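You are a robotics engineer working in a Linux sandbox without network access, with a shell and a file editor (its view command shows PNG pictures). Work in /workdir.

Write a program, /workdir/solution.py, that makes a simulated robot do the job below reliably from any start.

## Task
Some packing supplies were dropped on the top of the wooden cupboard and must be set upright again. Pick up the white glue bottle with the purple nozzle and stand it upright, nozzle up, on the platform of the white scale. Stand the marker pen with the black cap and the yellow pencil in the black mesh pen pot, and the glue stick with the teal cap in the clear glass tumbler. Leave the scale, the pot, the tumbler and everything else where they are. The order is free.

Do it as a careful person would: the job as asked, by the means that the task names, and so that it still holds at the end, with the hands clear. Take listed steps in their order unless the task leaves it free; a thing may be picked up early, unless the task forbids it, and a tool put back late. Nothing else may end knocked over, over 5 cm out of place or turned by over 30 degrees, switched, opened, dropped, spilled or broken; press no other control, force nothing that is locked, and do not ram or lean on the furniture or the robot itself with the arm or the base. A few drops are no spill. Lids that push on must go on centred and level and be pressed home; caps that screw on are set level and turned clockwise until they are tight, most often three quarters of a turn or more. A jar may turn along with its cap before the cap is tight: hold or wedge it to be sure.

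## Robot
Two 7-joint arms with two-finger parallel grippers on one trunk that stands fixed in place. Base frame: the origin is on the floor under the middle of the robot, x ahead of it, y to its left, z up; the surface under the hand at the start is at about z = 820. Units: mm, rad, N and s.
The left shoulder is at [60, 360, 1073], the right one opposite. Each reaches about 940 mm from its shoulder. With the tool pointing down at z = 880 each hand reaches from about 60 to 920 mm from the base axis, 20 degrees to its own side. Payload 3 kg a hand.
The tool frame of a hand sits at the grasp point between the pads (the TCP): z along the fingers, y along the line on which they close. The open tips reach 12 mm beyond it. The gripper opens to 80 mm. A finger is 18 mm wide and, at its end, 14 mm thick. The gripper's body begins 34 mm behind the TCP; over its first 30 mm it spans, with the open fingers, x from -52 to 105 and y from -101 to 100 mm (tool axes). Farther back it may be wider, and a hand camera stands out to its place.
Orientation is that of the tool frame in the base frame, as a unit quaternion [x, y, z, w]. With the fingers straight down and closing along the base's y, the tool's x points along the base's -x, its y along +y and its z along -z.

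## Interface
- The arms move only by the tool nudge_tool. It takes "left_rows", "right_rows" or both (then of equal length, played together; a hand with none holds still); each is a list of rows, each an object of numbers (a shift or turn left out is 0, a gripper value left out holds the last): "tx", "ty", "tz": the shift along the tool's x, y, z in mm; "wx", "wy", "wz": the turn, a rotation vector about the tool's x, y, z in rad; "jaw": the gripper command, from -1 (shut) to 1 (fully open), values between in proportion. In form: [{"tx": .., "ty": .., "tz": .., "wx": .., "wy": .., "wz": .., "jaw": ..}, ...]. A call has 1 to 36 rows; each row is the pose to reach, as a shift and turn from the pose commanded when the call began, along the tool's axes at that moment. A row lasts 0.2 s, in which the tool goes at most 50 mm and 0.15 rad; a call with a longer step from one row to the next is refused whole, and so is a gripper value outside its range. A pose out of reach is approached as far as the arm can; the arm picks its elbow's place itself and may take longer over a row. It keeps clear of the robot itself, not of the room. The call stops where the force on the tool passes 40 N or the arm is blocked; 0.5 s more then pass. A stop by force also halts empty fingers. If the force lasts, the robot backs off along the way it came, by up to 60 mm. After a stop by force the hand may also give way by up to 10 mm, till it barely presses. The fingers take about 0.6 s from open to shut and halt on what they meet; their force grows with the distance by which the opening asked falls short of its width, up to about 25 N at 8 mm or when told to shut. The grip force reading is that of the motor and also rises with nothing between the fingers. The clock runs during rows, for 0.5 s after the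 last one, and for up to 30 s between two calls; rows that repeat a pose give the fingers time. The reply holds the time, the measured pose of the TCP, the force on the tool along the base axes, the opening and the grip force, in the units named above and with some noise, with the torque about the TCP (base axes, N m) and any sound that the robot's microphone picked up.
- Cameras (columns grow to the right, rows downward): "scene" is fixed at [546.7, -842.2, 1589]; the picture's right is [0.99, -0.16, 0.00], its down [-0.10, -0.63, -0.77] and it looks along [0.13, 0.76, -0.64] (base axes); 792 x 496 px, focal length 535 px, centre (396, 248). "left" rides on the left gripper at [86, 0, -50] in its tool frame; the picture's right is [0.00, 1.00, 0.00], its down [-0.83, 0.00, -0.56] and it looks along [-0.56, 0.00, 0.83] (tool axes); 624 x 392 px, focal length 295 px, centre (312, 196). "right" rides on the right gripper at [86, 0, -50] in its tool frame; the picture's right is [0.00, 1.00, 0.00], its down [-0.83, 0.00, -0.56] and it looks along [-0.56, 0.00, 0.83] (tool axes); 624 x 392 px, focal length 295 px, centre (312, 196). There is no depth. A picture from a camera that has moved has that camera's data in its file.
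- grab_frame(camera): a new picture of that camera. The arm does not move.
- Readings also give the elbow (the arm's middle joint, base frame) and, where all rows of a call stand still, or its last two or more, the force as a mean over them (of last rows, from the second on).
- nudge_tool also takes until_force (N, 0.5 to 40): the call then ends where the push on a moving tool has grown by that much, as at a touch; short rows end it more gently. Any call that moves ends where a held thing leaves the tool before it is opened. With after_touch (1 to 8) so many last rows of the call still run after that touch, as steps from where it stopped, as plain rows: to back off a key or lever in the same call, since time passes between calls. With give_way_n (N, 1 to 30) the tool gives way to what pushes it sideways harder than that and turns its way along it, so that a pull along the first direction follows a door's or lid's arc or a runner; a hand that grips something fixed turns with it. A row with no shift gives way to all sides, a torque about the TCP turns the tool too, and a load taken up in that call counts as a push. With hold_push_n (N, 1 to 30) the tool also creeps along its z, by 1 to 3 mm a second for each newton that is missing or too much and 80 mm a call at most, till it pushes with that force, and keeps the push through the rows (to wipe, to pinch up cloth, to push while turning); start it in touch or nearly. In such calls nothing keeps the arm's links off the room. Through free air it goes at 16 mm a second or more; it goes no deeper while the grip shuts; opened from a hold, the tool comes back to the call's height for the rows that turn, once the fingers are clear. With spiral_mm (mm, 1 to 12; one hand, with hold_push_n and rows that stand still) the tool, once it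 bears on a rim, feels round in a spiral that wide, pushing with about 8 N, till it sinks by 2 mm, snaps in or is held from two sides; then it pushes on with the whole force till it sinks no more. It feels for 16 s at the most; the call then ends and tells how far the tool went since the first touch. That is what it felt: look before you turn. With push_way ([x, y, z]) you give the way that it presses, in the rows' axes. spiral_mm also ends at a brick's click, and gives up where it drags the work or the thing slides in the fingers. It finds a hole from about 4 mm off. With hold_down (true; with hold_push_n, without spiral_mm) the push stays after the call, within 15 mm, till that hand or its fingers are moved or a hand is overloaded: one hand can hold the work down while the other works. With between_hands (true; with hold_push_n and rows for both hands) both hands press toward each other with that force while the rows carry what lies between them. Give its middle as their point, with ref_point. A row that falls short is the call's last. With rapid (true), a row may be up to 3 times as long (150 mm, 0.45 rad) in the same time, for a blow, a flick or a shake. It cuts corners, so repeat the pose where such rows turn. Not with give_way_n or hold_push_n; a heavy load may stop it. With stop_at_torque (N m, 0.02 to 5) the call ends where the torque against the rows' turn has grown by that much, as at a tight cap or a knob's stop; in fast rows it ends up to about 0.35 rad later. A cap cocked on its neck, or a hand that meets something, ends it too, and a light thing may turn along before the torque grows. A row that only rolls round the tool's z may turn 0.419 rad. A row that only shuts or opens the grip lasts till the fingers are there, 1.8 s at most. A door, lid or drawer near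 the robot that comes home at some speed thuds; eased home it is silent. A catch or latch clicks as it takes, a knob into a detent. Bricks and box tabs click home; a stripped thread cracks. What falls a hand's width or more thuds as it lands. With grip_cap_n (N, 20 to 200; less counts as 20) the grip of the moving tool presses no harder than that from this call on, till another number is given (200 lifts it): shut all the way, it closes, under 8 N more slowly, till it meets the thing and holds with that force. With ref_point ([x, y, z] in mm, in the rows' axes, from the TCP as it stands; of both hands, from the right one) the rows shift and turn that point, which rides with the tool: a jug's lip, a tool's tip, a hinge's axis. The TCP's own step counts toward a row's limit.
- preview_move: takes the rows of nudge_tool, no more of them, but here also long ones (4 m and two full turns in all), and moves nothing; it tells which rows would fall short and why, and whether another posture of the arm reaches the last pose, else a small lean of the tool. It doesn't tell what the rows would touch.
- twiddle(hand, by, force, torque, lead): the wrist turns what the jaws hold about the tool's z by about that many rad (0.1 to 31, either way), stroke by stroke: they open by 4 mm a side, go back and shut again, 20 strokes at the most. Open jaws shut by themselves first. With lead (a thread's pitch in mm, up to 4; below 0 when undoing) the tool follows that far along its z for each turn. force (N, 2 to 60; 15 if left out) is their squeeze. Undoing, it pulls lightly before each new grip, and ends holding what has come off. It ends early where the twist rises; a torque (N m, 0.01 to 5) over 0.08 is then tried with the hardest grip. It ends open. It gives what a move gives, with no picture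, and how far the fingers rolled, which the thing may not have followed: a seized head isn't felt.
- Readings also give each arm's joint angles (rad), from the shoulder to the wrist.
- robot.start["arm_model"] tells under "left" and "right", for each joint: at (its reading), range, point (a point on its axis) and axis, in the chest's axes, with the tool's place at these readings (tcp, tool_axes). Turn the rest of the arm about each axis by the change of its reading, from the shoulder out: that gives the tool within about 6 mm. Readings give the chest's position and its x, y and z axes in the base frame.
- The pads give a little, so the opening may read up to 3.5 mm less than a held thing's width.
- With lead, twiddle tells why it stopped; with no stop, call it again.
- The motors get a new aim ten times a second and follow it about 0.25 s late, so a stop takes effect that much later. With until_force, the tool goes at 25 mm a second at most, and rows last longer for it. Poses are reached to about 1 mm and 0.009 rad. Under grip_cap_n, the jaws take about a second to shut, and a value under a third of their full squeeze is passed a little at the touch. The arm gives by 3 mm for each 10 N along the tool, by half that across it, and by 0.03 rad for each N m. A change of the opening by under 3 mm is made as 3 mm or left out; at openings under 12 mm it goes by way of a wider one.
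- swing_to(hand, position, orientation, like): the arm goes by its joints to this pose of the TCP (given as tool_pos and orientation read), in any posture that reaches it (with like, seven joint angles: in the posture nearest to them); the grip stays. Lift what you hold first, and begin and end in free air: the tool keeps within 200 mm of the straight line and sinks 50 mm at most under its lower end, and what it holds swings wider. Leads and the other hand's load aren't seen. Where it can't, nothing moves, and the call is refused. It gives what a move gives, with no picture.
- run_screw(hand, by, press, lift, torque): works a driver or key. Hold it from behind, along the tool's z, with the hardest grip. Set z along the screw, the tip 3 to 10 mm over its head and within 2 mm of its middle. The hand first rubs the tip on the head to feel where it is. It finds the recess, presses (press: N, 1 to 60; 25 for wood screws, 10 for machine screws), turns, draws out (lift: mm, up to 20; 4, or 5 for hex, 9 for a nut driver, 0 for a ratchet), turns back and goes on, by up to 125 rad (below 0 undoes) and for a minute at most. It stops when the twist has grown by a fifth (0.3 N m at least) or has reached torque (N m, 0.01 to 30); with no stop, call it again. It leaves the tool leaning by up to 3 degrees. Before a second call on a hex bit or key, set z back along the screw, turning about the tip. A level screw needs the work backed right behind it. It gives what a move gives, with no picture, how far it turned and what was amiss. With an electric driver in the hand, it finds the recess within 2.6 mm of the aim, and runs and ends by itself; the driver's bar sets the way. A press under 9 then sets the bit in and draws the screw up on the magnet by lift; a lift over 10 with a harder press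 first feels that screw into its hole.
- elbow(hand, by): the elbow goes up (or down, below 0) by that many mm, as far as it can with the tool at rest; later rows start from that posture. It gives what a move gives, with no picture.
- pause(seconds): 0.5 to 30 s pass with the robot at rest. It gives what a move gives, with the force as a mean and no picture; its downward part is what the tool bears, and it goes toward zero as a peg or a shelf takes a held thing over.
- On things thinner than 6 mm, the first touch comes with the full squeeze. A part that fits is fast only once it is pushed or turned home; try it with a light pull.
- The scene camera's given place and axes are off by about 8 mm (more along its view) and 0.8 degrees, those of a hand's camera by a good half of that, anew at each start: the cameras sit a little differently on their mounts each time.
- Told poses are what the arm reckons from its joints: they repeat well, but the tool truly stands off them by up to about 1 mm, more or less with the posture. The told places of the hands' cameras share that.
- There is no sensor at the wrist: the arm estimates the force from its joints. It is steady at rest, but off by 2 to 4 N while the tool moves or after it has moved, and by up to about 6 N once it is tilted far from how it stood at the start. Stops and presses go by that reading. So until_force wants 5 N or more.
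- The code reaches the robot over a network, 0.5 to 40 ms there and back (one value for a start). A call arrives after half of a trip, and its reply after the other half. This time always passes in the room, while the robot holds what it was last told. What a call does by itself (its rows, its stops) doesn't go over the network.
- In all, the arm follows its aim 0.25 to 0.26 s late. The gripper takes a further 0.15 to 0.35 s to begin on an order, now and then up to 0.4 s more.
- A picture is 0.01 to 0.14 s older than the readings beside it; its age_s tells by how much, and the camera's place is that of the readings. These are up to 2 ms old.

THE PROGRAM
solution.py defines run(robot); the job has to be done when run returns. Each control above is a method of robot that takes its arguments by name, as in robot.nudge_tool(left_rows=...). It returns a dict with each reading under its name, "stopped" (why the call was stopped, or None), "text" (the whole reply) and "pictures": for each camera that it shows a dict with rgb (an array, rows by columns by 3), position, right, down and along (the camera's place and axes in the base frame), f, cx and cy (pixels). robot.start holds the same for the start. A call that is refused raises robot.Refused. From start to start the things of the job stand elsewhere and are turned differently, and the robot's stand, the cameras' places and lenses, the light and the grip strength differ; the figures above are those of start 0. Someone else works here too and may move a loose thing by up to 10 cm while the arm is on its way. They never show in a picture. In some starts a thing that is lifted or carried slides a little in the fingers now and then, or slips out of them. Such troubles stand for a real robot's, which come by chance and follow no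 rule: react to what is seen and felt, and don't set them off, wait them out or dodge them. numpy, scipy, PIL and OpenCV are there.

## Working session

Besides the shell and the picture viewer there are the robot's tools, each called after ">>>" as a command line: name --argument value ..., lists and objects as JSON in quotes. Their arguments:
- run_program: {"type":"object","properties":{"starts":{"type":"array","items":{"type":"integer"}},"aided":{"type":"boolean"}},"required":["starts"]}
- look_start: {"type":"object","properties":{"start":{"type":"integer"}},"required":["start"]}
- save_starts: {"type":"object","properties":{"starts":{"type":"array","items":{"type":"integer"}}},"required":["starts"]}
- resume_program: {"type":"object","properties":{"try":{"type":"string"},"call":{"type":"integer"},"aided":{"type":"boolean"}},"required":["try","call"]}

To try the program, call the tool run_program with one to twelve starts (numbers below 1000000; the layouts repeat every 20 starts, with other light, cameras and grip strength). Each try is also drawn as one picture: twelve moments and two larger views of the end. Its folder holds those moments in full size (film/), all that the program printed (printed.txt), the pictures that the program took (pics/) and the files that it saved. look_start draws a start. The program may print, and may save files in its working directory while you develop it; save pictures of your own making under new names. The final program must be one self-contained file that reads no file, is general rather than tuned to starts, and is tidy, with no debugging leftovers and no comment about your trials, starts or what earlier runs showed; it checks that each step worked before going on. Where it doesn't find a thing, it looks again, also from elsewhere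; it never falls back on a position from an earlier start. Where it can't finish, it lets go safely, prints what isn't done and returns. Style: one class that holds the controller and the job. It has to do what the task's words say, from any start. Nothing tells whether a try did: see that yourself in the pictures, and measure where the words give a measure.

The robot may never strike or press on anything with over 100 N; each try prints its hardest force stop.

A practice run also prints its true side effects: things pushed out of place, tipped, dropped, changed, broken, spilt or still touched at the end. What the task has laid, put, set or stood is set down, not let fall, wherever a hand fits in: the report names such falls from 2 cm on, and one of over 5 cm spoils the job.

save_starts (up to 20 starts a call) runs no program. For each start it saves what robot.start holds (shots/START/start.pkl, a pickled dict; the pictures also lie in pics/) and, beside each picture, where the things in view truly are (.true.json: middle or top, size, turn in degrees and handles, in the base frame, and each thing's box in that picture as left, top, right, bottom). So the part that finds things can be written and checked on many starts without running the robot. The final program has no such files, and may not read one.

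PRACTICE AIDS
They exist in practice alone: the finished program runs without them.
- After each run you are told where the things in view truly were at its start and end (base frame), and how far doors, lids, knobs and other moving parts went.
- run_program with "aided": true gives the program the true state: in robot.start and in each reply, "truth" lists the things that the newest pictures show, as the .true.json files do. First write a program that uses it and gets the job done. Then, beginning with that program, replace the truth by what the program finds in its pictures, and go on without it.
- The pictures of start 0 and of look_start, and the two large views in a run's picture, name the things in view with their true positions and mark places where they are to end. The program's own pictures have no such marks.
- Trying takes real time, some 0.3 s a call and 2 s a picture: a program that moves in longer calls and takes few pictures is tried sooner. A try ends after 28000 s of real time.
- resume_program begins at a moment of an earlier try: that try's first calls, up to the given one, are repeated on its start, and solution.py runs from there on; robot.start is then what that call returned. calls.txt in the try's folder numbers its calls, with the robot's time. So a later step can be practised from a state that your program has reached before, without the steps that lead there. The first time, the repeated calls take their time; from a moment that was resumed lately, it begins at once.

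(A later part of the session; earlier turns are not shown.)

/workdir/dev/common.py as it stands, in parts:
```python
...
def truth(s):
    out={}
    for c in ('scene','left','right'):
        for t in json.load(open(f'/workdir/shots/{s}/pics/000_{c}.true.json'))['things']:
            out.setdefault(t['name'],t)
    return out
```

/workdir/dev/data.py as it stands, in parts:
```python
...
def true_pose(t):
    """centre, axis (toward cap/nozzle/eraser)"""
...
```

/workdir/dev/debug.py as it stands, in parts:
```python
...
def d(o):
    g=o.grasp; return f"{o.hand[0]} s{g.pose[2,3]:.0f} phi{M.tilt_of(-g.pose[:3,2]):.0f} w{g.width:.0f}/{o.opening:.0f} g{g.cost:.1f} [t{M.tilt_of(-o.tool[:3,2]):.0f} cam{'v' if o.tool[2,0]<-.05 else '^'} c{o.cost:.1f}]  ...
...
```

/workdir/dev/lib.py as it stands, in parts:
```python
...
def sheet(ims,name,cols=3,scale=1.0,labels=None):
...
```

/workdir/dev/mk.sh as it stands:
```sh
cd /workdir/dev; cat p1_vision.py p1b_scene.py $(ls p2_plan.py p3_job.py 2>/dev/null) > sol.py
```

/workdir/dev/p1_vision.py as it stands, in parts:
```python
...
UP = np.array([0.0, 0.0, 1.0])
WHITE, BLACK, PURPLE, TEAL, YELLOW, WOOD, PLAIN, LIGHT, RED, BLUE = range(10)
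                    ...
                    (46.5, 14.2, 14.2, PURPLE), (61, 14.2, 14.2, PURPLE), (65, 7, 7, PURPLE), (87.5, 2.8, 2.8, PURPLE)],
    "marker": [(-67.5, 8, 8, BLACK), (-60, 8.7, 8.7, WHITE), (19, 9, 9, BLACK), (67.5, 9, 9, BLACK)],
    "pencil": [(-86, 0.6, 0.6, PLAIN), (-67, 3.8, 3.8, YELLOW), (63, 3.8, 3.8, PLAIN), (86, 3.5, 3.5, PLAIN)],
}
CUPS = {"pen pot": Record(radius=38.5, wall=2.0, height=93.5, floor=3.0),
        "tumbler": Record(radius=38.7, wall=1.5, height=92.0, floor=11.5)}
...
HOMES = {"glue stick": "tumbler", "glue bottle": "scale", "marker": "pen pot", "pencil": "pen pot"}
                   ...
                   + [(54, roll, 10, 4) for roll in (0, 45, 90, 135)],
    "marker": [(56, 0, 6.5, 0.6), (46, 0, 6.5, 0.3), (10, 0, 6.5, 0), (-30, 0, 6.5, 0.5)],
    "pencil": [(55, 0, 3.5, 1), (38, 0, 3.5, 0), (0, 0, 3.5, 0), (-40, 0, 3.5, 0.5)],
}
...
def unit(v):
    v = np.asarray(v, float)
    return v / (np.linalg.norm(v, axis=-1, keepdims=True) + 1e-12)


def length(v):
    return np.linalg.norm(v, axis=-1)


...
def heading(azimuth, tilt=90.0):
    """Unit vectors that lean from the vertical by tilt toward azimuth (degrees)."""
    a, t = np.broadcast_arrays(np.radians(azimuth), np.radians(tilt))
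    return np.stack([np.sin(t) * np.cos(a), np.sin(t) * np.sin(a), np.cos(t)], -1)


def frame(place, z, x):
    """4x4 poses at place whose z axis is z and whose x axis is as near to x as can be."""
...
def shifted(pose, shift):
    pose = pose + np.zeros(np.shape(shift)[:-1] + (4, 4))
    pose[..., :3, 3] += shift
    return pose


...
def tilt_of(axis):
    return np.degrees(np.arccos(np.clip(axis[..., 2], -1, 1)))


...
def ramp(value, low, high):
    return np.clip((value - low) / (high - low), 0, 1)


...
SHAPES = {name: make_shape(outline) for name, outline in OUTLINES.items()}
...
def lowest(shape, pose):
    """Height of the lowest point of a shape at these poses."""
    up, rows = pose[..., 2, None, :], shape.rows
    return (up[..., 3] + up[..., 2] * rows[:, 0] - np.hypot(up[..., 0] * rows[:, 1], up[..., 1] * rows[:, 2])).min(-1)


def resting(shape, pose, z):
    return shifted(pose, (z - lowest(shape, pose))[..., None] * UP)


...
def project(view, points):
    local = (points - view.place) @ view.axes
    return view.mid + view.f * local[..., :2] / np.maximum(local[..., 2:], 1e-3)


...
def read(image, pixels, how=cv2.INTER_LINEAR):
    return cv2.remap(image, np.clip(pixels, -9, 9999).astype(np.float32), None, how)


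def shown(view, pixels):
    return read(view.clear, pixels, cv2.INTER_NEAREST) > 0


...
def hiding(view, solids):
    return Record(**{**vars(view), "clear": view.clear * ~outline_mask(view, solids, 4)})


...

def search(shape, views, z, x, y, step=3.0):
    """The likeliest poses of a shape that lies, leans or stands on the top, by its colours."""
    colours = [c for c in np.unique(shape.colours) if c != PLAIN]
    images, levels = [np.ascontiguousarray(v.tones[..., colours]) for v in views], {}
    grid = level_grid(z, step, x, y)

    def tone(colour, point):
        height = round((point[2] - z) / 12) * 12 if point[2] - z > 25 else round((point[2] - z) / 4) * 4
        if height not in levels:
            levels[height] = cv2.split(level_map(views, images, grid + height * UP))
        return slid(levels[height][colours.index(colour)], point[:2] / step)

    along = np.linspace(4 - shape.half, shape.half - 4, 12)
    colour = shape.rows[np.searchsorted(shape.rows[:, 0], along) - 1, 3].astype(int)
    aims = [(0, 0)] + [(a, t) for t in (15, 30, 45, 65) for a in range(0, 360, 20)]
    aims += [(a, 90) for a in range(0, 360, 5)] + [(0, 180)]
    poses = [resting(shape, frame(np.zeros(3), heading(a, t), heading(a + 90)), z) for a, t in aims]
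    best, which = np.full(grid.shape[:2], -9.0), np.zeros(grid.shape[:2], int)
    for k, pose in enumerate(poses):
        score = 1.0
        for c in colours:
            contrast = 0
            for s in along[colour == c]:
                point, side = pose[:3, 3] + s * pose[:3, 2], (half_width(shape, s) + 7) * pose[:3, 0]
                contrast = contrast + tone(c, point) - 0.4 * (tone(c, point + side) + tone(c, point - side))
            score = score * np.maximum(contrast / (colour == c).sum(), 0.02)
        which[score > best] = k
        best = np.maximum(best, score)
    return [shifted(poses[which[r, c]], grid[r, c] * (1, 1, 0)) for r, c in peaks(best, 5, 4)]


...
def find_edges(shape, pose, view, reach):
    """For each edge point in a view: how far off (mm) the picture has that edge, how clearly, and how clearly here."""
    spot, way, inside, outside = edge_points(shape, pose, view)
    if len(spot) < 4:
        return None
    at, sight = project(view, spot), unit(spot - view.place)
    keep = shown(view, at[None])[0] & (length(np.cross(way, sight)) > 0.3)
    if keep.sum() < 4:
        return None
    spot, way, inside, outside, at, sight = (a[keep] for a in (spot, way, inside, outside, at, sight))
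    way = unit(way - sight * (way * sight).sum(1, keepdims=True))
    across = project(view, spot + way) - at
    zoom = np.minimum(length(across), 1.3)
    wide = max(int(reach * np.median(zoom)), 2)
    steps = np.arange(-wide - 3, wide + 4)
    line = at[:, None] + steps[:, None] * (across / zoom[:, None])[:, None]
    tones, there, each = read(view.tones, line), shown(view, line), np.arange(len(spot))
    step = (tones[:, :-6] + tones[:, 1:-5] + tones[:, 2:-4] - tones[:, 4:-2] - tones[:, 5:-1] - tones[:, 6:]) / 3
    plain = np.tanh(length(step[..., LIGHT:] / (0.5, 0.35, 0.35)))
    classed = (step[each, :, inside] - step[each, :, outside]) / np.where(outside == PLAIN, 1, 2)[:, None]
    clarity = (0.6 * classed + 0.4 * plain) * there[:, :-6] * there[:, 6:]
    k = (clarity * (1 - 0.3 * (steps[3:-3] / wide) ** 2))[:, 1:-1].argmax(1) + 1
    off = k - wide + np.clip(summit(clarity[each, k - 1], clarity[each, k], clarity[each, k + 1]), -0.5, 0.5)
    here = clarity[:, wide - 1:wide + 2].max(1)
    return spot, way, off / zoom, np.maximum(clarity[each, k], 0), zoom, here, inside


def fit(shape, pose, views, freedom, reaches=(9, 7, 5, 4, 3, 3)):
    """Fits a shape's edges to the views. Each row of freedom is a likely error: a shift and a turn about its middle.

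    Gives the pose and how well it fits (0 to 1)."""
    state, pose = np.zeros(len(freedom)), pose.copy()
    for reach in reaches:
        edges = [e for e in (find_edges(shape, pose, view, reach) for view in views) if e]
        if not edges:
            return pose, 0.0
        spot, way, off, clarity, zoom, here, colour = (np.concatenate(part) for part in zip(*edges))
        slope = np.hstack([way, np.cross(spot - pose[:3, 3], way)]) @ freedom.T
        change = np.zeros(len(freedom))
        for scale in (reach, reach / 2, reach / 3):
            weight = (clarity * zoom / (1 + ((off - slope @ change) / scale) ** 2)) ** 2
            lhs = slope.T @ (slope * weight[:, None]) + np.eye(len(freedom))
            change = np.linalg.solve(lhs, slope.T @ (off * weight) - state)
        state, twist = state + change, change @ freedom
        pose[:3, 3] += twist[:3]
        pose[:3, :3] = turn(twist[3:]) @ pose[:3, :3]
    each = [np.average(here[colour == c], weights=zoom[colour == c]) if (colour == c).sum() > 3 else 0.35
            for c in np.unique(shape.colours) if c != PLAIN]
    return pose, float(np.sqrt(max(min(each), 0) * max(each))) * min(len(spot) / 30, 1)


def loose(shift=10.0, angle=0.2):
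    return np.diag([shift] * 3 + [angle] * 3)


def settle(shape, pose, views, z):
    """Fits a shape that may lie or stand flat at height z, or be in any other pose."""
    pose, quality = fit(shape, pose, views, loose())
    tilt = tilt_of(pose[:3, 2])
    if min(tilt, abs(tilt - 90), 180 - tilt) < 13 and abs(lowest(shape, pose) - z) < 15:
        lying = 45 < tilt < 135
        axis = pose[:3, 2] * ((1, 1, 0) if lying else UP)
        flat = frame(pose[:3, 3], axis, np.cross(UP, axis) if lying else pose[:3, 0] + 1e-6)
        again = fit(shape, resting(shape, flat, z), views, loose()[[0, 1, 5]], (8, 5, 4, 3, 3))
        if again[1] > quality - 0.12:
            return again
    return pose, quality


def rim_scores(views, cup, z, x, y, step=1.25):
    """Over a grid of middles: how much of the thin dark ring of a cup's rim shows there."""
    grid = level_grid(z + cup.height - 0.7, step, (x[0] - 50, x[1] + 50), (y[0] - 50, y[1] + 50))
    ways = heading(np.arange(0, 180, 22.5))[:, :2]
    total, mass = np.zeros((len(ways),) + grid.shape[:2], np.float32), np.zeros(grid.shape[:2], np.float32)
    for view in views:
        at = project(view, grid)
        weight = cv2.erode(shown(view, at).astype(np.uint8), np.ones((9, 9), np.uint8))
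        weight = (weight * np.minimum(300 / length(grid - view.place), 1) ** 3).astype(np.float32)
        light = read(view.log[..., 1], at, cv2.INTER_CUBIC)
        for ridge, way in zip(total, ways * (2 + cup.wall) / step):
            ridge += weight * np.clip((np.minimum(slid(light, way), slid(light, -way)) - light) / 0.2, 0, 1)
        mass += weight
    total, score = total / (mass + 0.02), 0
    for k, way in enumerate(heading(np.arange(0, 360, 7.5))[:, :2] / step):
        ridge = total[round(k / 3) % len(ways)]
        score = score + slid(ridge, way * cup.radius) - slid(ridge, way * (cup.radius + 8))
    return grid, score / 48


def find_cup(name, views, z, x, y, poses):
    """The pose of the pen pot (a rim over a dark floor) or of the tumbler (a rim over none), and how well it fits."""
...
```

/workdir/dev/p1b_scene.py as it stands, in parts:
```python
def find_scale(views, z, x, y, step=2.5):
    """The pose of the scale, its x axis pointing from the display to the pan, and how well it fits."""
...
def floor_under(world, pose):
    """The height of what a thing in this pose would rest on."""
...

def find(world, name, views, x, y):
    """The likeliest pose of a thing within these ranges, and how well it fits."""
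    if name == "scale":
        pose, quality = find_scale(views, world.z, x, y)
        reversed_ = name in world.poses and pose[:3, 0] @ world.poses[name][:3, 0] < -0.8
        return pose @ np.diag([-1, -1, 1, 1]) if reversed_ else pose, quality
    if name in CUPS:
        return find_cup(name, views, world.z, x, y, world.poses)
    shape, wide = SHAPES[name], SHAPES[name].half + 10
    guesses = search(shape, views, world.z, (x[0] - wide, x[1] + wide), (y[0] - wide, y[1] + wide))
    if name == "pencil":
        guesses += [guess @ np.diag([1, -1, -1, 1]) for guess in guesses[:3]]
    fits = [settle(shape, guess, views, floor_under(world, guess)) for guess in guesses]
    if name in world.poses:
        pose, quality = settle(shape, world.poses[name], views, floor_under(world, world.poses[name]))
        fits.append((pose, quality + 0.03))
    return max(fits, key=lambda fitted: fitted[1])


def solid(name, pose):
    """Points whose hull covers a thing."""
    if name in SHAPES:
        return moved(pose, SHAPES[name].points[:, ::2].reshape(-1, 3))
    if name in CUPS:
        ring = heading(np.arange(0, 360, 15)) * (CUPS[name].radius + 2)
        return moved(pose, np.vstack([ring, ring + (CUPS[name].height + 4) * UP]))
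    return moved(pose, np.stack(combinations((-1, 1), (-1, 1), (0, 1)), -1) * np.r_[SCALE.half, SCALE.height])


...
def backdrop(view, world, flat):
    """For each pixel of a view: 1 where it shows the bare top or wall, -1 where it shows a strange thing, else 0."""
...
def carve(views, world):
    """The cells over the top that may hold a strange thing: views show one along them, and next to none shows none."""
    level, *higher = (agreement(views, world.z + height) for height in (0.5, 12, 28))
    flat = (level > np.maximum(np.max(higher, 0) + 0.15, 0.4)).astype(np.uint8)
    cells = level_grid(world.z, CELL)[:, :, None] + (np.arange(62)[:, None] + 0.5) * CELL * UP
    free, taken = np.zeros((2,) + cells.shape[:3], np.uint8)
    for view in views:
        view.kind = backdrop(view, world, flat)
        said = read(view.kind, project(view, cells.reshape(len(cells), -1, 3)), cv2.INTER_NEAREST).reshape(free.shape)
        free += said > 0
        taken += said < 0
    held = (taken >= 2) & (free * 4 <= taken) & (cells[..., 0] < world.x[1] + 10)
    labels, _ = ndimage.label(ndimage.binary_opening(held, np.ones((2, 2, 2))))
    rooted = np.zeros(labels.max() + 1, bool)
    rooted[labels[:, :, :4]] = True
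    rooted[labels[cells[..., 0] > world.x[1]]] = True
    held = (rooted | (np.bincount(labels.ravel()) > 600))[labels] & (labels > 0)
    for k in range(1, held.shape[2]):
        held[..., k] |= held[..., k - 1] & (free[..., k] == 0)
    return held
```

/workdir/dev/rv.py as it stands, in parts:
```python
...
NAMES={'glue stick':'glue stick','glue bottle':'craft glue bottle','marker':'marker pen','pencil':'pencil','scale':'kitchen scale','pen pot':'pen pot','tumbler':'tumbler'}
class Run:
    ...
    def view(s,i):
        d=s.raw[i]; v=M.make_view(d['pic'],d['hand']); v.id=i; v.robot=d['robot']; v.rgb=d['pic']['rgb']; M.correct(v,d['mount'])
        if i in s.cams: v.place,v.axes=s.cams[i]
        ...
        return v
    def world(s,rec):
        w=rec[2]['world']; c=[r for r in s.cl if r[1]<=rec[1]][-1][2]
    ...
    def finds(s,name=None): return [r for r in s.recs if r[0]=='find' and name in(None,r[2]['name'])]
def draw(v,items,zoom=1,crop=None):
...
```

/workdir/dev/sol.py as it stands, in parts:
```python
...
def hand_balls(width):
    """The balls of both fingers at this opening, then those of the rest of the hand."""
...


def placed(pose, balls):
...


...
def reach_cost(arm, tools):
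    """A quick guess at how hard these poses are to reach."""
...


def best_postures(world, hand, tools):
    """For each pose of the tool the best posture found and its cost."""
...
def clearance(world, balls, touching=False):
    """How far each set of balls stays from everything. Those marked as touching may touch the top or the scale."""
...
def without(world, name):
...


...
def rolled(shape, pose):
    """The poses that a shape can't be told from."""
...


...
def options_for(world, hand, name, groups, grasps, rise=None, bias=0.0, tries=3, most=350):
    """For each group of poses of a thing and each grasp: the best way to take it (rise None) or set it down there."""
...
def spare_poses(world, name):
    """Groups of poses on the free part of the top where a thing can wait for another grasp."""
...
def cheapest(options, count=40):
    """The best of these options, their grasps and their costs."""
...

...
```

```bash
cd /workdir/dev && cat > t6.py <<'EOF'
from rv import *
from debug import d
R=Run('009_start16')
rec=[r for r in R.recs if r[0]=='plan' and 'bottle' in r[2]['name']][1]; W=R.world(rec); n=rec[2]['name']
sp=M.spare_poses(W,n); print(len(sp), sorted({tuple(p[0,:2,3].astype(int)) for p in sp}))
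t=M.options_for(W,'right',n,M.rolled(M.SHAPES[n],W.poses[n])[None],M.GRASPS[n],tries=6)
taken,grasps,costs=M.cheapest(t); print(len(taken))
puts=M.options_for(W,'right',n,sp,grasps,M.SETTING,costs,2); print(len(puts))
for o in M.cheapest(puts,4)[0]: print(d(o))
g=grasps[0]
for P in sp[:6]:
  for Q in P:
    T=Q@g.pose
    if T[2,2]<0:
        B=M.placed(T,M.hand_balls(min(g.width+9,80))); c=M.clearance(M.without(W,n),B[:,None],M.FINGERS[:,None]); print(Q[:3,3],Q[:3,2],c.min(),M.reach_cost(W.arms['right'],T),M.best_postures(W,'right',T[None])[1])
EOF
python t6.py
```

```text
9 [(np.int64(766), np.int64(240))]
14
0
[766.  240.  841.8] [0.9 0.5 0. ] 36.52936468010466 inf [inf]
[766.  240.  841.8] [0.5 0.9 0. ] 30.312899570918603 inf [inf]
[766.  240.  841.8] [0. 1. 0.] 2.7169151306152344 inf [inf]
[766.  240.  841.8] [-0.5  0.9  0. ] -15.673223495483398 inf [inf]
[766.  240.  841.8] [-0.9  0.5  0. ] 1.5002937316894531 inf [inf]
[766.  240.  841.8] [-0.5 -0.9  0. ] -27.91089630126953 inf [inf]
```

```bash
cd /workdir/dev && cp -r /workdir/dev/p*.py /tmp/ && python - <<'EOF'
import re
def sub(f,a,b,n=1):
    s=open(f).read(); assert s.count(a)>=1,(f,a[:60]); assert n!=1 or s.count(a)==1,(f,a[:60],s.count(a)); open(f,'w').write(s.replace(a,b))
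f='p1_vision.py'
sub(f,'''    "marker": [(-67.5, 8, 8, BLACK), (-60, 8.7, 8.7, WHITE), (19, 9, 9, BLACK), (67.5, 9, 9, BLACK)],''',
'''    "marker": [(-67.5, 8, 8, BLACK), (-59.3, 8.6, 8.6, WHITE), (18.8, 8.6, 8.6, BLACK), (58, 8.6, 8.6, BLACK),
               (67.5, 7.7, 7.7, BLACK)],''')
sub(f,'''    "marker": [(56, 0, 6.5, 0.6), (46, 0, 6.5, 0.3), (10, 0, 6.5, 0), (-30, 0, 6.5, 0.5)],
    "pencil": [(55, 0, 3.5, 1), (38, 0, 3.5, 0), (0, 0, 3.5, 0), (-40, 0, 3.5, 0.5)],''',
'''    "marker": [(along, 0, 6.5, (along / 70) ** 2) for along in (-56, -35, -12, 8, 32, 46, 56)],
    "pencil": [(along, 0, 3.5, (along / 55) ** 4) for along in (-58, -40, -20, 0, 20, 38, 55, 72)],''')
sub(f,'''    here = clarity[:, wide - 1:wide + 2].max(1)
    return spot''','''    blending = tones[each, :, inside][:, [wide + 1, wide + 5]].min(1) * (inside <= BLACK) * (outside == PLAIN)
    here = np.maximum(clarity[:, wide - 1:wide + 2].max(1), 0.5 * blending)
    return spot''')
s=open(f).read(); i=s.index('def settle('); j=s.index('def rim_scores')
s=s[:i]+'''def shows_depth(views, point):
    """Whether the views see a point from different sides."""
    sights = [unit(point - view.place) for view in views if (np.abs(project(view, point) - view.mid) < view.mid + 20).all()]
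    return len(sights) > 1 and length(np.ptp(sights, axis=0)) > 0.2


def settle(shape, pose, views, z, known=False):
    """Fits a shape that lies or stands flat at height z. Other poses count if they are known or seen in depth."""
    deep = shows_depth(views, pose[:3, 3])
    pose, quality = fit(shape, pose, views, loose() if deep else loose(2, 0.02))
    tilt, low = tilt_of(pose[:3, 2]), lowest(shape, pose) - z
    if min(tilt, abs(tilt - 90), 180 - tilt) < 13 and abs(low) < 15:
        lying = 45 < tilt < 135
        axis = pose[:3, 2] * ((1, 1, 0) if lying else UP)
        flat = frame(pose[:3, 3], axis, np.cross(UP, axis) if lying else pose[:3, 0] + 1e-6)
        again = fit(shape, resting(shape, flat, z), views, loose()[[0, 1, 5]], (8, 5, 4, 3, 3))
        if again[1] > quality - 0.12:
            return again
    return pose, quality * (1 if (deep or known) and low > -25 else 0.5)


'''+s[j:]
open(f,'w').write(s)

f='p1b_scene.py'
s=open(f).read(); i=s.index('def find(world'); j=s.index('def solid(')
s=s[:i]+'''def find(world, name, views, x, y):
    """The likeliest pose of a thing within these ranges, and how well it fits. Its known pose is given credit."""
    known = world.poses.get(name)
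    if name == "scale":
        pose, quality = find_scale(views, world.z, x, y)
        about_face = known is not None and pose[:3, 0] @ known[:3, 0] < -0.8
        return pose @ np.diag([-1, -1, 1, 1]) if about_face else pose, quality
    if name in CUPS:
        return find_cup(name, views, world.z, x, y, world.poses)
    shape, wide = SHAPES[name], SHAPES[name].half + 10
    guesses = search(shape, views, world.z, (x[0] - wide, x[1] + wide), (y[0] - wide, y[1] + wide))
    if name == "pencil":
        guesses += [guess @ np.diag([1, -1, -1, 1]) for guess in guesses[:3]]
    best = max((settle(shape, guess, views, floor_under(world, guess)) for guess in guesses), key=lambda fitted: fitted[1])
    if known is not None:
        pose, quality = settle(shape, known, views, floor_under(world, known), known=True)
        if quality > best[1] - 0.05:
            return pose, quality + 0.12
    return best


'''+s[j:]
s=s.replace('''        view.kind = backdrop(view, world, flat)
        said = read(view.kind, project(view, cells.reshape(len(cells), -1, 3)), cv2.INTER_NEAREST).reshape(free.shape)
''','''        at = project(view, cells.reshape(len(cells), -1, 3))
        said = read(backdrop(view, world, flat), at, cv2.INTER_NEAREST).reshape(free.shape)
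''')
open(f,'w').write(s)
EOF
sh mk.sh; cat > t10.py <<'EOF'
"""replay the finds of a run with the present code: t10.py RUN [name]"""
from rv import *
import time
R=Run(sys.argv[1]); C={}
for r in R.finds():
    d=r[2]; n=d['name']
    if n not in M.SHAPES or len(d['ids'])>6 or (len(sys.argv)>2 and sys.argv[2] not in n): continue
    V=[R.view(i) for i in d['ids']]; t=V[-1].truth.get(NAMES[n]); W=d['world']
    if d['held']: V=[M.hiding(v,[M.solid(*d['held'])]) for v in V]
    P,q=M.find(W,n,V,d['x'],d['y']); P0,q0=d['result']
    print(r[1],n[-6:],d['ids'],'known' if n in W.poses else '', f'was q{q0:.2f} t{M.tilt_of(P0[:3,2]):.0f} e{np.linalg.norm(P0[:3,3]-t["centre"]):.0f} | now q{q:.2f} t{M.tilt_of(P[:3,2]):.0f} e{np.linalg.norm(P[:3,3]-t["centre"]):.0f} true t{t["tilt"]} deep{int(M.shows_depth(V,P[:3,3]))}')
EOF
python t10.py 009_start1/ 2>&1 | head -70
```

```text
Traceback (most recent call last):
  File "/workdir/dev/t10.py", line 4, in <module>
    R=Run(sys.argv[1]); C={}
  File "/workdir/dev/rv.py", line 9, in __init__
    d=glob.glob('/workdir/runs/'+name+'*')[0]; f=open(d+'/views.pkl','rb'); s.recs=[]; s.raw={}
                                                 ~~~~^^^^^^^^^^^^^^^^^^^^^
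NotADirectoryError: [Errno 20] Not a directory: '/workdir/runs/009_start1/log.txt/views.pkl'
```

```bash
cd /workdir/dev && sed -i "s#d=glob.glob('/workdir/runs/'+name+'\*')\[0\]#d=sorted(glob.glob('/workdir/runs/'+name+'*'))[0]#" rv.py && python t10.py 009_start1 2>&1 | head -70
```

```text
46  stick [17] known was q0.62 t0 e2 | now q0.71 t0 e2 true t0 deep0
50  stick [17, 18] known was q0.95 t0 e2 | now q1.04 t0 e2 true t0 deep1
72  stick [24, 25] known was q0.82 t0 e1 | now q0.93 t0 e1 true t2 deep1
77  stick [26] known was q0.80 t0 e2 | now q0.91 t0 e2 true t2 deep0
81  stick [26, 27] known was q0.81 t0 e2 | now q0.91 t0 e2 true t2 deep0
103  stick [33, 34] known was q0.90 t0 e4 | now q0.99 t0 e4 true t0 deep1
108 bottle [35] known was q0.98 t90 e2 | now q1.07 t90 e2 true t90 deep0
112 bottle [35, 36] known was q0.96 t90 e2 | now q1.05 t90 e2 true t90 deep1
135 bottle [42, 43] known was q0.71 t0 e4 | now q0.90 t0 e4 true t0 deep1
141 marker [44] known was q0.80 t90 e3 | now q0.91 t90 e2 true t0 deep0
145 marker [44, 45] known was q0.45 t90 e79 | now q0.55 t90 e78 true t0 deep0
148 marker [46] known was q0.79 t90 e2 | now q0.81 t90 e3 true t0 deep0
152 marker [47] known was q0.79 t90 e2 | now q0.91 t90 e3 true t0 deep0
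156 marker [47, 48] known was q0.79 t90 e2 | now q0.90 t90 e3 true t0 deep1
180 marker [54, 55] known was q0.82 t90 e3 | now q0.94 t90 e3 true t1 deep1
185 marker [56] known was q0.90 t90 e2 | now q1.00 t90 e2 true t1 deep0
189 marker [56, 57] known was q0.89 t90 e2 | now q0.99 t90 e3 true t1 deep0
199 marker [58]  was q0.84 t90 e2 | now q0.35 t67 e29 true t1 deep0
204 marker [59] known was q0.89 t90 e3 | now q1.01 t90 e3 true t1 deep0
208 marker [59, 60] known was q0.89 t90 e3 | now q0.99 t90 e3 true t1 deep0
228 marker [64]  was q0.64 t52 e30 | now q0.49 t90 e68 true t70 deep0
232 marker [65] known was q0.55 t37 e22 | now q0.65 t52 e28 true t70 deep0
235 marker [66] known was q0.57 t5 e24 | now q0.60 t52 e29 true t70 deep0
238 marker [66, 67] known was q0.65 t20 e3 | now q0.64 t51 e34 true t70 deep0
242 pencil [68] known was q0.98 t90 e24 | now q1.07 t90 e2 true t1 deep0
245 pencil [69] known was q1.01 t90 e24 | now q1.10 t90 e24 true t1 deep0
250 pencil [70] known was q0.94 t156 e46 | now q0.88 t90 e22 true t1 deep0
253 pencil [71] known was q1.00 t142 e35 | now q0.79 t0 e86 true t1 deep0
275 pencil [77] known was q0.97 t159 e36 | now q0.95 t90 e10 true t1 deep0
278 pencil [78] known was q0.99 t168 e13 | now q0.95 t90 e10 true t1 deep0
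284 pencil [79] known was q0.97 t122 e40 | now q0.46 t134 e76 true t1 deep0
287 pencil [80] known was q0.97 t123 e42 | now q1.09 t121 e39 true t1 deep0
293 pencil [81] known was q0.98 t155 e43 | now q0.81 t180 e84 true t1 deep0
296 pencil [82] known was q1.00 t142 e40 | now q0.61 t152 e43 true t1 deep0
300 pencil [83] known was q1.00 t142 e24 | now q0.95 t90 e10 true t1 deep0
303 pencil [84] known was q1.00 t139 e21 | now q0.95 t90 e10 true t1 deep0
307 pencil [85] known was q0.97 t142 e19 | now q0.95 t90 e1 true t1 deep0
310 pencil [86] known was q0.96 t143 e22 | now q0.95 t90 e2 true t1 deep0
314 pencil [87] known was q0.95 t90 e2 | now q0.95 t90 e2 true t1 deep0
317 pencil [88] known was q0.98 t90 e2 | now q1.07 t90 e2 true t1 deep0
321 pencil [89] known was q1.00 t90 e2 | now q1.09 t90 e2 true t1 deep0
325 pencil [89, 90] known was q0.99 t90 e2 | now q1.08 t90 e2 true t1 deep0
337  stick [92] known was q0.81 t0 e2 | now q0.90 t0 e2 true t0 deep0
340 bottle [93] known was q0.56 t0 e2 | now q0.81 t0 e2 true t0 deep0
343 bottle [93, 94] known was q0.56 t0 e2 | now q0.81 t0 e2 true t0 deep0
346 bottle [94, 95] known was q0.53 t0 e2 | now q0.79 t0 e2 true t0 deep1
350 bottle [95, 96] known was q0.55 t0 e2 | now q0.76 t0 e2 true t0 deep1
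366 bottle [97, 98, 99, 100, 101]  was q0.29 t0 e2 | now q0.53 t0 e2 true t0 deep1
369 bottle [102]  was q0.45 t35 e31 | now q0.24 t41 e61 true t0 deep0
372 bottle [102, 103]  was q0.34 t0 e2 | now q0.56 t0 e2 true t0 deep1
375 bottle [103, 104]  was q0.52 t0 e2 | now q0.67 t0 e2 true t0 deep1
379 marker [105] known was q0.80 t22 e16 | now q0.90 t20 e3 true t70 deep0
379 pencil [105]  was q0.95 t138 e68 | now q0.80 t90 e11 true t108 deep0
383 bottle [106]  was q0.48 t74 e90 | now q0.25 t64 e75 true t0 deep0
386 bottle [106, 107]  was q0.34 t0 e3 | now q0.56 t0 e3 true t0 deep1
389 bottle [107, 108]  was q0.45 t0 e2 | now q0.65 t0 e2 true t0 deep1
405 bottle [109, 110, 111, 112, 113]  was q0.34 t31 e82 | now q0.47 t37 e35 true t0 deep1
408 bottle [114]  was q0.30 t45 e65 | now q0.20 t13 e16 true t0 deep0
411 bottle [114, 115]  was q0.36 t34 e39 | now q0.49 t16 e27 true t0 deep1
414 bottle [115, 116]  was q0.64 t0 e3 | now q0.75 t0 e3 true t0 deep1
419 pencil [117] known was q0.94 t40 e71 | now q0.46 t138 e78 true t108 deep0
422 pencil [118] known was q0.98 t42 e69 | now q1.04 t40 e71 true t108 deep0
426 pencil [119] known was q0.96 t81 e26 | now q0.95 t90 e2 true t108 deep0
429 pencil [120] known was q0.99 t76 e38 | now q1.08 t81 e27 true t108 deep0
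433 pencil [121] known was q0.95 t90 e2 | now q0.95 t90 e2 true t108 deep0
436 pencil [122] known was q0.98 t90 e2 | now q1.07 t90 e2 true t108 deep0
456  stick [128] known was q0.80 t0 e3 | now q0.89 t0 e3 true t0 deep0
459 bottle [129] known was q0.51 t0 e2 | now q0.71 t0 e2 true t0 deep0
462 bottle [129, 130] known was q0.45 t0 e2 | now q0.69 t0 e2 true t0 deep1
465 bottle [130, 131] known was q0.42 t0 e2 | now q0.69 t0 e2 true t0 deep0
```

```bash
cd /workdir/dev && cat > t6.py <<'EOF'
from rv import *
R=Run('009_start1'); ims=[]
for i in (68,69,70,77,83,105):
    v=R.view(i); r=[r for r in R.finds('pencil') if r[2]['ids']==[i]][0]; d=r[2]; P,q=M.find(d['world'],'pencil',[v],d['x'],d['y'])
    c=M.project(v,np.array(v.truth['pencil']['centre'],float)); im=draw(v,[('pencil',P,(255,0,0))],2)
    y=cv2.resize(v.tones[...,M.YELLOW],None,fx=2,fy=2); im2=np.dstack([y*255]*3).astype(np.uint8)
    x0,y0=np.clip((c*2-[310,200]).astype(int),0,[1248-620,784-400]); ims+=[np.vstack([im[y0:y0+400,x0:x0+620],im2[y0:y0+400,x0:x0+620][::2]])]
sheet(ims,'a',3,1.0)
EOF
python t6.py
```

```text
(no output)
```

View /workdir/view/a.png

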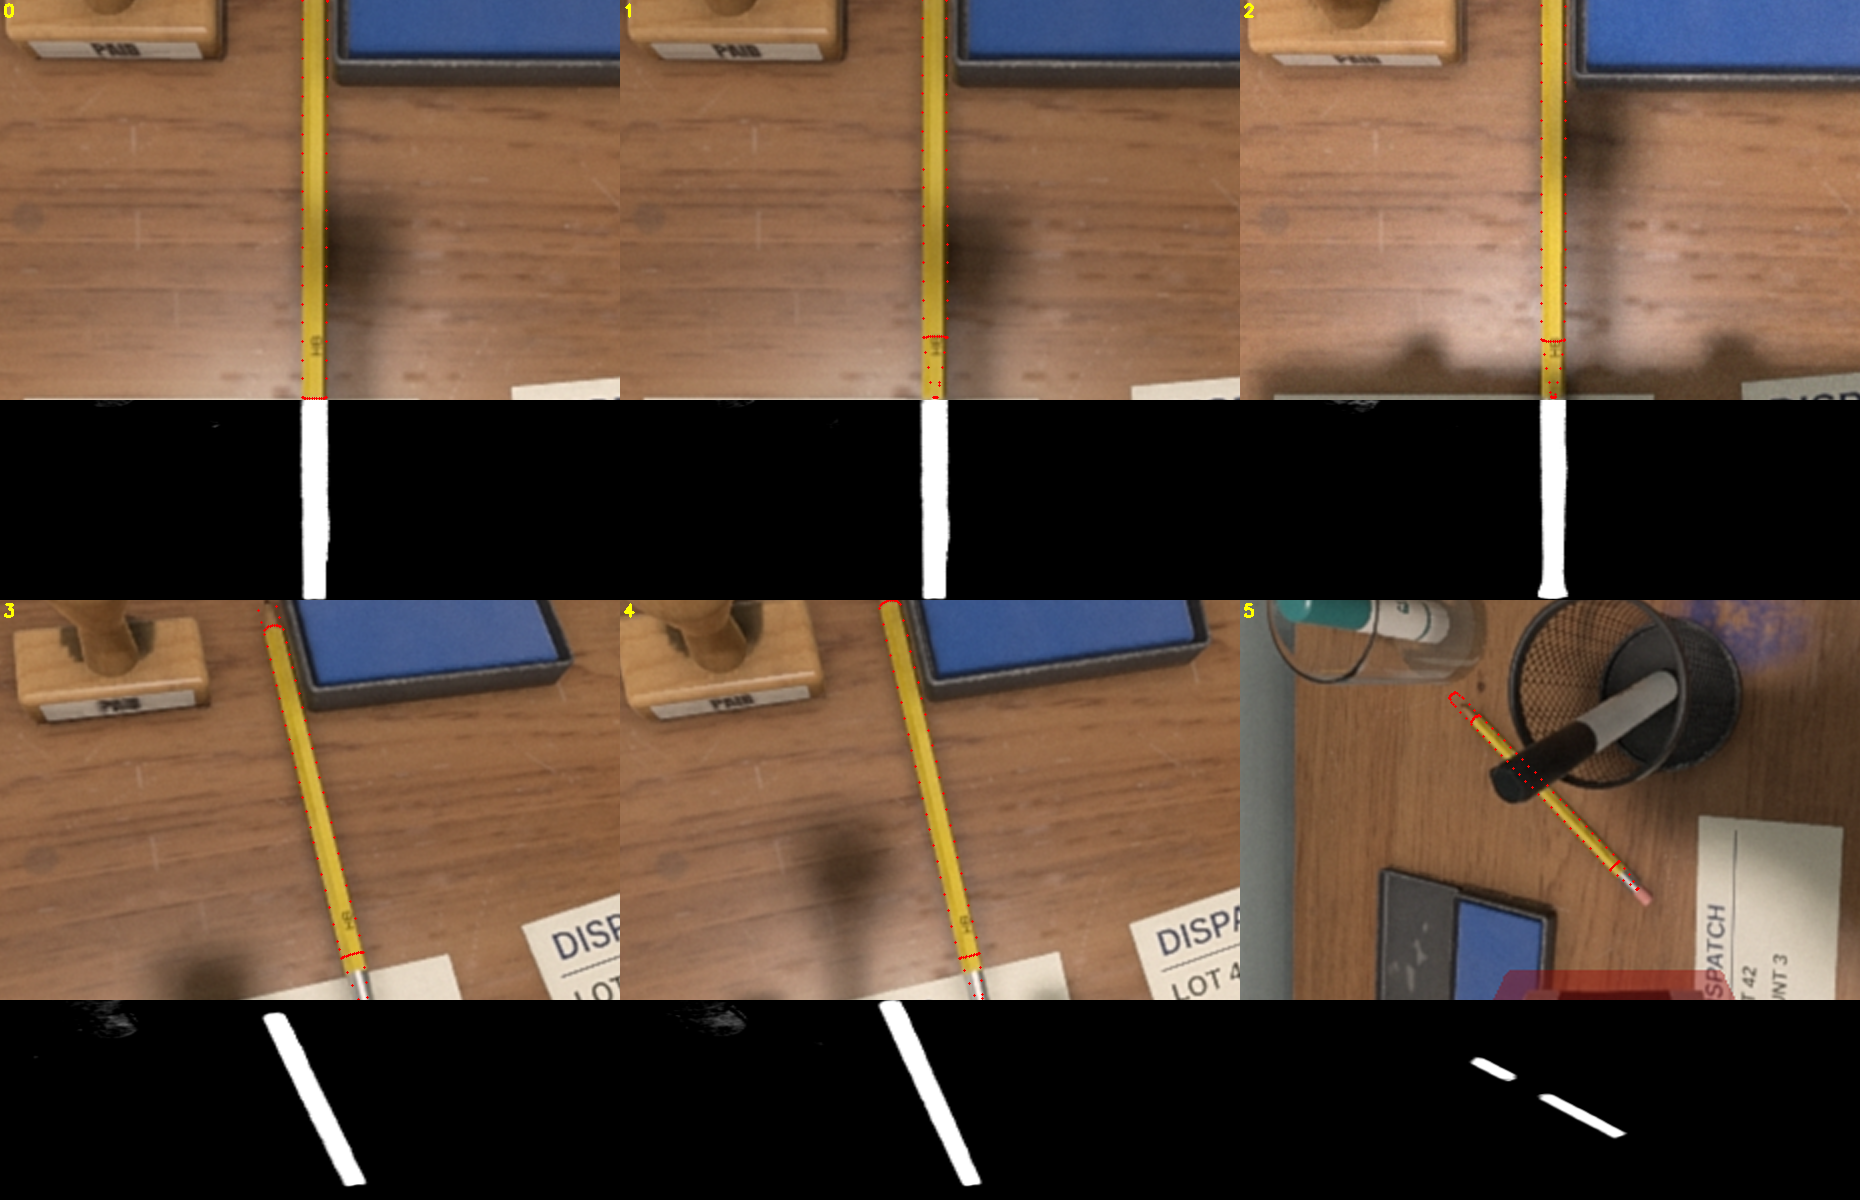

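```bash
cd /workdir/dev && cat > t6.py <<'EOF'
from rv import *
from data import true_pose
for run,ids in (('009_start1',(77,78,83,84,87,88)),('009_start16',(75,76))):
  R=Run(run)
  for i in ids:
    v=R.view(i); t=v.truth['pencil']; c,a=true_pose(t); c[2]=824.3
    P,q=M.fit(M.SHAPES['pencil'],M.frame(c,a,np.cross(M.UP,a)),[v],np.array([np.r_[5*np.cross(M.UP,a),0,0,0],[0,0,0,0,0,.1]]))
    s=np.arange(-95,96,1.); at=M.project(v,P[:3,3]+s[:,None]*P[:3,2]); T=M.read(v.tones,at[None])[0]; ok=M.shown(v,at[None])[0]
    y=s[(T[:,M.YELLOW]>.5)&ok]; g=lambda k:np.round(T[np.searchsorted(s,k)][:,[M.RED,M.BLUE]].T*100).astype(int).tolist()
    print(i,y.min(),y.max(),s[ok].min(),s[ok].max(),g([-80,-75,-71]),g([68,73,78,83]))
EOF
python t6.py
```

```text
77 -76.0 61.0 -95.0 95.0 [[24, 17, 16], [-35, -75, -101]] [[1, 1, 36, 36], [0, -1, -5, -5]]
78 -76.0 61.0 -95.0 95.0 [[25, 17, 16], [-34, -75, -101]] [[-2, -2, 36, 35], [1, 0, -4, -6]]
83 -75.0 62.0 -95.0 95.0 [[24, 20, 17], [-36, -63, -98]] [[1, 1, 32, 36], [0, 0, -5, -5]]
84 -75.0 62.0 -95.0 95.0 [[25, 19, 16], [-35, -66, -94]] [[-1, -1, 32, 36], [0, 0, -5, -5]]
87 -76.0 61.0 -95.0 95.0 [[24, 16, 14], [-35, -72, -89]] [[-2, -2, 35, 35], [0, 0, -5, -5]]
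88 -76.0 61.0 -95.0 95.0 [[24, 16, 14], [-35, -71, -90]] [[0, 0, 35, 35], [0, 0, -5, -5]]
75 -59.0 63.0 -59.0 95.0 [[0, 0, 0], [0, 0, 0]] [[1, 0, 11, 35], [4, 3, 1, 0]]
76 -58.0 65.0 -58.0 95.0 [[0, 0, 0], [0, 0, 0]] [[-1, -1, -2, 35], [1, 2, 2, -1]]
```

```bash
cd /workdir/dev && cat > ed.py <<'EOF'
def sub(f,a,b,n=1):
    s=open(f).read(); assert s.count(a)>=1,(f,a[:60]); assert n!=1 or s.count(a)==1,(f,a[:60],s.count(a)); open(f,'w').write(s.replace(a,b))
def between(f,a,b,new):
    s=open(f).read(); i=s.index(a); j=s.index(b,i+1) if b else len(s); open(f,'w').write(s[:i]+new+s[j:])
EOF
python - <<'EOF'
from ed import *
f='p1_vision.py'
sub(f,'''    "pencil": [(-86, 0.6, 0.6, PLAIN), (-67, 3.8, 3.8, YELLOW), (63, 3.8, 3.8, PLAIN), (86, 3.5, 3.5, PLAIN)],''',
'''    "pencil": [(-86, 0.6, 0.6, PLAIN), (-75, 2.6, 2.6, YELLOW), (-68, 3.8, 3.8, YELLOW), (62, 3.8, 3.8, PLAIN),
               (86, 3.5, 3.5, PLAIN)],''')
sub(f,'''def search(shape, views, z, x, y, step=3.0):
    """The likeliest poses of a shape that lies, leans or stands on the top, by its colours."""''','''def search(shape, views, z, x, y, leaning, step=3.0):
    """The likeliest poses of a shape that lies, stands or maybe leans on the top, by its colours."""''')
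sub(f,'''for t in (15, 30, 45, 65) for a in range(0, 360, 20)]''','''for t in (15, 30, 45, 65) for a in range(0, 360, 20) if leaning]''')
sub(f,'''            contrast = 0
            for s in along[colour == c]:''','''            contrast = -sum(tone(c, pose[:3, 3] + s * pose[:3, 2]) for s in along[colour == PLAIN])
            for s in along[colour == c]:''')
sub(f,'''    return pose, float(np.sqrt(max(min(each), 0) * max(each))) * min(len(spot) / 30, 1)
''','''    quality = float(np.sqrt(max(min(each), 0) * max(each))) * min(len(spot) / 30, 1)
    return pose, quality * pencil_ends(pose, views) if shape is SHAPES["pencil"] else quality
''')
sub(f,'''def fit(shape, pose, views, freedom''','''def pencil_ends(pose, views):
    """How well a pencil's ends suit this pose (1 at best): neither is yellow, and the eraser is pink."""
    ends = pose[:3, 3] + np.outer((-88, -84, -80, 67, 73, 79, 83), pose[:3, 2])[None]
    seen = np.array([shown(view, project(view, ends))[0] for view in views])
    tones = np.array([read(view.tones, project(view, ends))[0] for view in views])
    yellow = (tones[..., YELLOW] * seen).sum(0) / (seen.sum(0) + 1e-6)
    pink = ramp(tones[..., RED] + tones[..., BLUE], 0.05, 0.25) * seen
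    return 0.92 + 0.08 * pink[:, -2:].max() - yellow.mean()


def fit(shape, pose, views, freedom''')
sub(f,'''        flat = frame(pose[:3, 3], axis, np.cross(UP, axis) if lying else pose[:3, 0] + 1e-6)
''','''        across = pose[:3, 0] + 1e-6 if not lying else UP if abs(pose[2, 0]) > 0.7 else np.cross(UP, axis)
        flat = frame(pose[:3, 3], axis, across)
''')
f='p1b_scene.py'
between(f,'def find(world','def solid(','''def guess_poses(world, name, views, x, y):
    """Poses from which to fit a thing within these ranges."""
    shape, wide, middle = SHAPES[name], SHAPES[name].half + 10, np.array([np.mean(x), np.mean(y), world.z])
    deep = shows_depth(views, middle)
    guesses = search(shape, views, world.z, (x[0] - wide, x[1] + wide), (y[0] - wide, y[1] + wide), deep)
    if name == "pencil":
        guesses += [shifted(guess, -13 * guess[:3, 2]) @ np.diag([1, -1, -1, 1]) for guess in guesses[:3]]
    if not shape.round:
        guesses += [guess @ frame(np.zeros(3), UP, heading(roll)) for guess in guesses[:2] for roll in (45, 90, 135)]
    pot = world.poses.get("pen pot")
    if HOMES[name] == "pen pot" and pot is not None and deep and length(pot[:3, 3] - middle) < 120:
        for way in range(0, 360, 30):
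            guesses.append(frame(pot[:3, 3] - 15 * heading(way) + shape.half * heading(way, 24), heading(way, 24), UP))
    return guesses


def find(world, name, views, x, y):
    """The likeliest pose of a thing within these ranges, and how well it fits. Its known pose is given credit."""
    known = world.poses.get(name)
    if name == "scale":
        pose, quality = find_scale(views, world.z, x, y)
        about_face = known is not None and pose[:3, 0] @ known[:3, 0] < -0.8
        return pose @ np.diag([-1, -1, 1, 1]) if about_face else pose, quality
    if name in CUPS:
        return find_cup(name, views, world.z, x, y, world.poses)
    best = max((settle(SHAPES[name], guess, views, floor_under(world, guess))
                for guess in guess_poses(world, name, views, x, y)), key=lambda fitted: fitted[1])
    if known is not None:
        pose, quality = settle(SHAPES[name], known, views, floor_under(world, known), known=True)
        if quality > best[1] - 0.05:
            return pose, quality + 0.12
    return best


''')
EOF
sh mk.sh; sed -i 's/    P,q=M.find(W,n,V/    if len(sys.argv)>3: W.poses.pop(n,None)\n    P,q=M.find(W,n,V/' t10.py; python t10.py 009_start1 pencil x | cut -c1-100; python t10.py 009_start1 marker x | tail -9;  python t10.py 009_start1 bottle x | grep deep1; python t10.py 009_start16 e x | tail -12
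```

```text
242 pencil [68]  was q0.98 t90 e24 | now q0.93 t90 e1 true t1 deep0
245 pencil [69]  was q1.01 t90 e24 | now q0.97 t90 e1 true t1 deep0
250 pencil [70]  was q0.94 t156 e46 | now q0.97 t90 e2 true t1 deep0
253 pencil [71]  was q1.00 t142 e35 | now q0.97 t90 e2 true t1 deep0
275 pencil [77]  was q0.97 t159 e36 | now q0.94 t90 e1 true t1 deep0
278 pencil [78]  was q0.99 t168 e13 | now q0.94 t90 e1 true t1 deep0
284 pencil [79]  was q0.97 t122 e40 | now q0.95 t90 e2 true t1 deep0
287 pencil [80]  was q0.97 t123 e42 | now q0.96 t90 e1 true t1 deep0
293 pencil [81]  was q0.98 t155 e43 | now q0.52 t90 e48 true t1 deep0
296 pencil [82]  was q1.00 t142 e40 | now q0.64 t90 e23 true t1 deep0
300 pencil [83]  was q1.00 t142 e24 | now q0.94 t90 e1 true t1 deep0
303 pencil [84]  was q1.00 t139 e21 | now q0.94 t90 e1 true t1 deep0
307 pencil [85]  was q0.97 t142 e19 | now q0.95 t90 e1 true t1 deep0
310 pencil [86]  was q0.96 t143 e22 | now q0.95 t90 e2 true t1 deep0
314 pencil [87]  was q0.95 t90 e2 | now q0.95 t90 e1 true t1 deep0
317 pencil [88]  was q0.98 t90 e2 | now q0.95 t90 e1 true t1 deep0
321 pencil [89]  was q1.00 t90 e2 | now q0.97 t90 e1 true t1 deep0
325 pencil [89, 90]  was q0.99 t90 e2 | now q0.96 t90 e1 true t1 deep0
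379 pencil [105]  was q0.95 t138 e68 | now q0.82 t90 e2 true t108 deep0
419 pencil [117]  was q0.94 t40 e71 | now q0.83 t90 e12 true t108 deep0
422 pencil [118]  was q0.98 t42 e69 | now q0.69 t90 e2 true t108 deep0
426 pencil [119]  was q0.96 t81 e26 | now q0.95 t90 e2 true t108 deep0
429 pencil [120]  was q0.99 t76 e38 | now q0.94 t90 e2 true t108 deep0
433 pencil [121]  was q0.95 t90 e2 | now q0.95 t90 e2 true t108 deep0
436 pencil [122]  was q0.98 t90 e2 | now q0.95 t90 e2 true t108 deep0
498 pencil [141]  was q0.95 t137 e72 | now q0.81 t90 e2 true t108 deep0
199 marker [58]  was q0.84 t90 e2 | now q0.86 t90 e2 true t1 deep0
204 marker [59]  was q0.89 t90 e3 | now q0.89 t90 e3 true t1 deep0
208 marker [59, 60]  was q0.89 t90 e3 | now q0.87 t90 e3 true t1 deep0
228 marker [64]  was q0.64 t52 e30 | now q0.52 t0 e28 true t70 deep0
232 marker [65]  was q0.55 t37 e22 | now q0.43 t0 e32 true t70 deep0
235 marker [66]  was q0.57 t5 e24 | now q0.39 t90 e59 true t70 deep0
238 marker [66, 67]  was q0.65 t20 e3 | now q0.46 t0 e22 true t70 deep0
379 marker [105]  was q0.80 t22 e16 | now q0.57 t90 e71 true t70 deep0
498 marker [141]  was q0.80 t23 e19 | now q0.58 t90 e71 true t70 deep0
112 bottle [35, 36]  was q0.96 t90 e2 | now q0.93 t90 e2 true t90 deep1
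135 bottle [42, 43]  was q0.71 t0 e4 | now q0.54 t42 e102 true t0 deep1
346 bottle [94, 95]  was q0.53 t0 e2 | now q0.58 t36 e30 true t0 deep1
350 bottle [95, 96]  was q0.55 t0 e2 | now q0.64 t0 e2 true t0 deep1
366 bottle [97, 98, 99, 100, 101]  was q0.29 t0 e2 | now q0.53 t0 e2 true t0 deep1
372 bottle [102, 103]  was q0.34 t0 e2 | now q0.56 t0 e2 true t0 deep1
375 bottle [103, 104]  was q0.52 t0 e2 | now q0.67 t0 e2 true t0 deep1
386 bottle [106, 107]  was q0.34 t0 e3 | now q0.56 t0 e2 true t0 deep1
389 bottle [107, 108]  was q0.45 t0 e2 | now q0.67 t0 e2 true t0 deep1
405 bottle [109, 110, 111, 112, 113]  was q0.34 t31 e82 | now q0.50 t28 e66 true t0 deep1
411 bottle [114, 115]  was q0.36 t34 e39 | now q0.61 t0 e2 true t0 deep1
414 bottle [115, 116]  was q0.64 t0 e3 | now q0.75 t0 e3 true t0 deep1
469 bottle [131, 132]  was q0.51 t0 e3 | now q0.59 t23 e25 true t0 deep1
485 bottle [133, 134, 135, 136, 137]  was q0.33 t31 e82 | now q0.50 t29 e65 true t0 deep1
491 bottle [138, 139]  was q0.36 t33 e39 | now q0.56 t0 e2 true t0 deep1
494 bottle [139, 140]  was q0.65 t0 e3 | now q0.75 t0 e3 true t0 deep1
448 bottle [118]  was q0.57 t90 e1 | now q0.57 t0 e68 true t90 deep0
451 bottle [119]  was q0.57 t90 e1 | now q0.57 t0 e68 true t90 deep0
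454 bottle [119, 120]  was q0.92 t90 e1 | now q0.89 t90 e1 true t90 deep0
458 bottle [121]  was q0.57 t90 e1 | now q0.57 t0 e68 true t90 deep0
461 bottle [122]  was q0.57 t90 e1 | now q0.58 t0 e68 true t90 deep0
464 bottle [122, 123]  was q0.91 t90 e1 | now q0.88 t90 e1 true t90 deep0
467  stick [124]  was q0.03 t0 e3 | now q0.00 t0 e248 true t0 deep0
471  stick [124, 125]  was q0.89 t0 e3 | now q0.89 t0 e3 true t0 deep0
474 bottle [126]  was q0.16 t43 e279 | now q0.25 t0 e286 true t90 deep0
477 bottle [126, 127]  was q0.93 t90 e1 | now q0.90 t90 e1 true t90 deep0
480 marker [128]  was q0.83 t20 e21 | now q0.52 t90 e60 true t71 deep0
480 pencil [128]  was q1.00 t14 e47 | now q0.79 t90 e82 true t96 deep0
```

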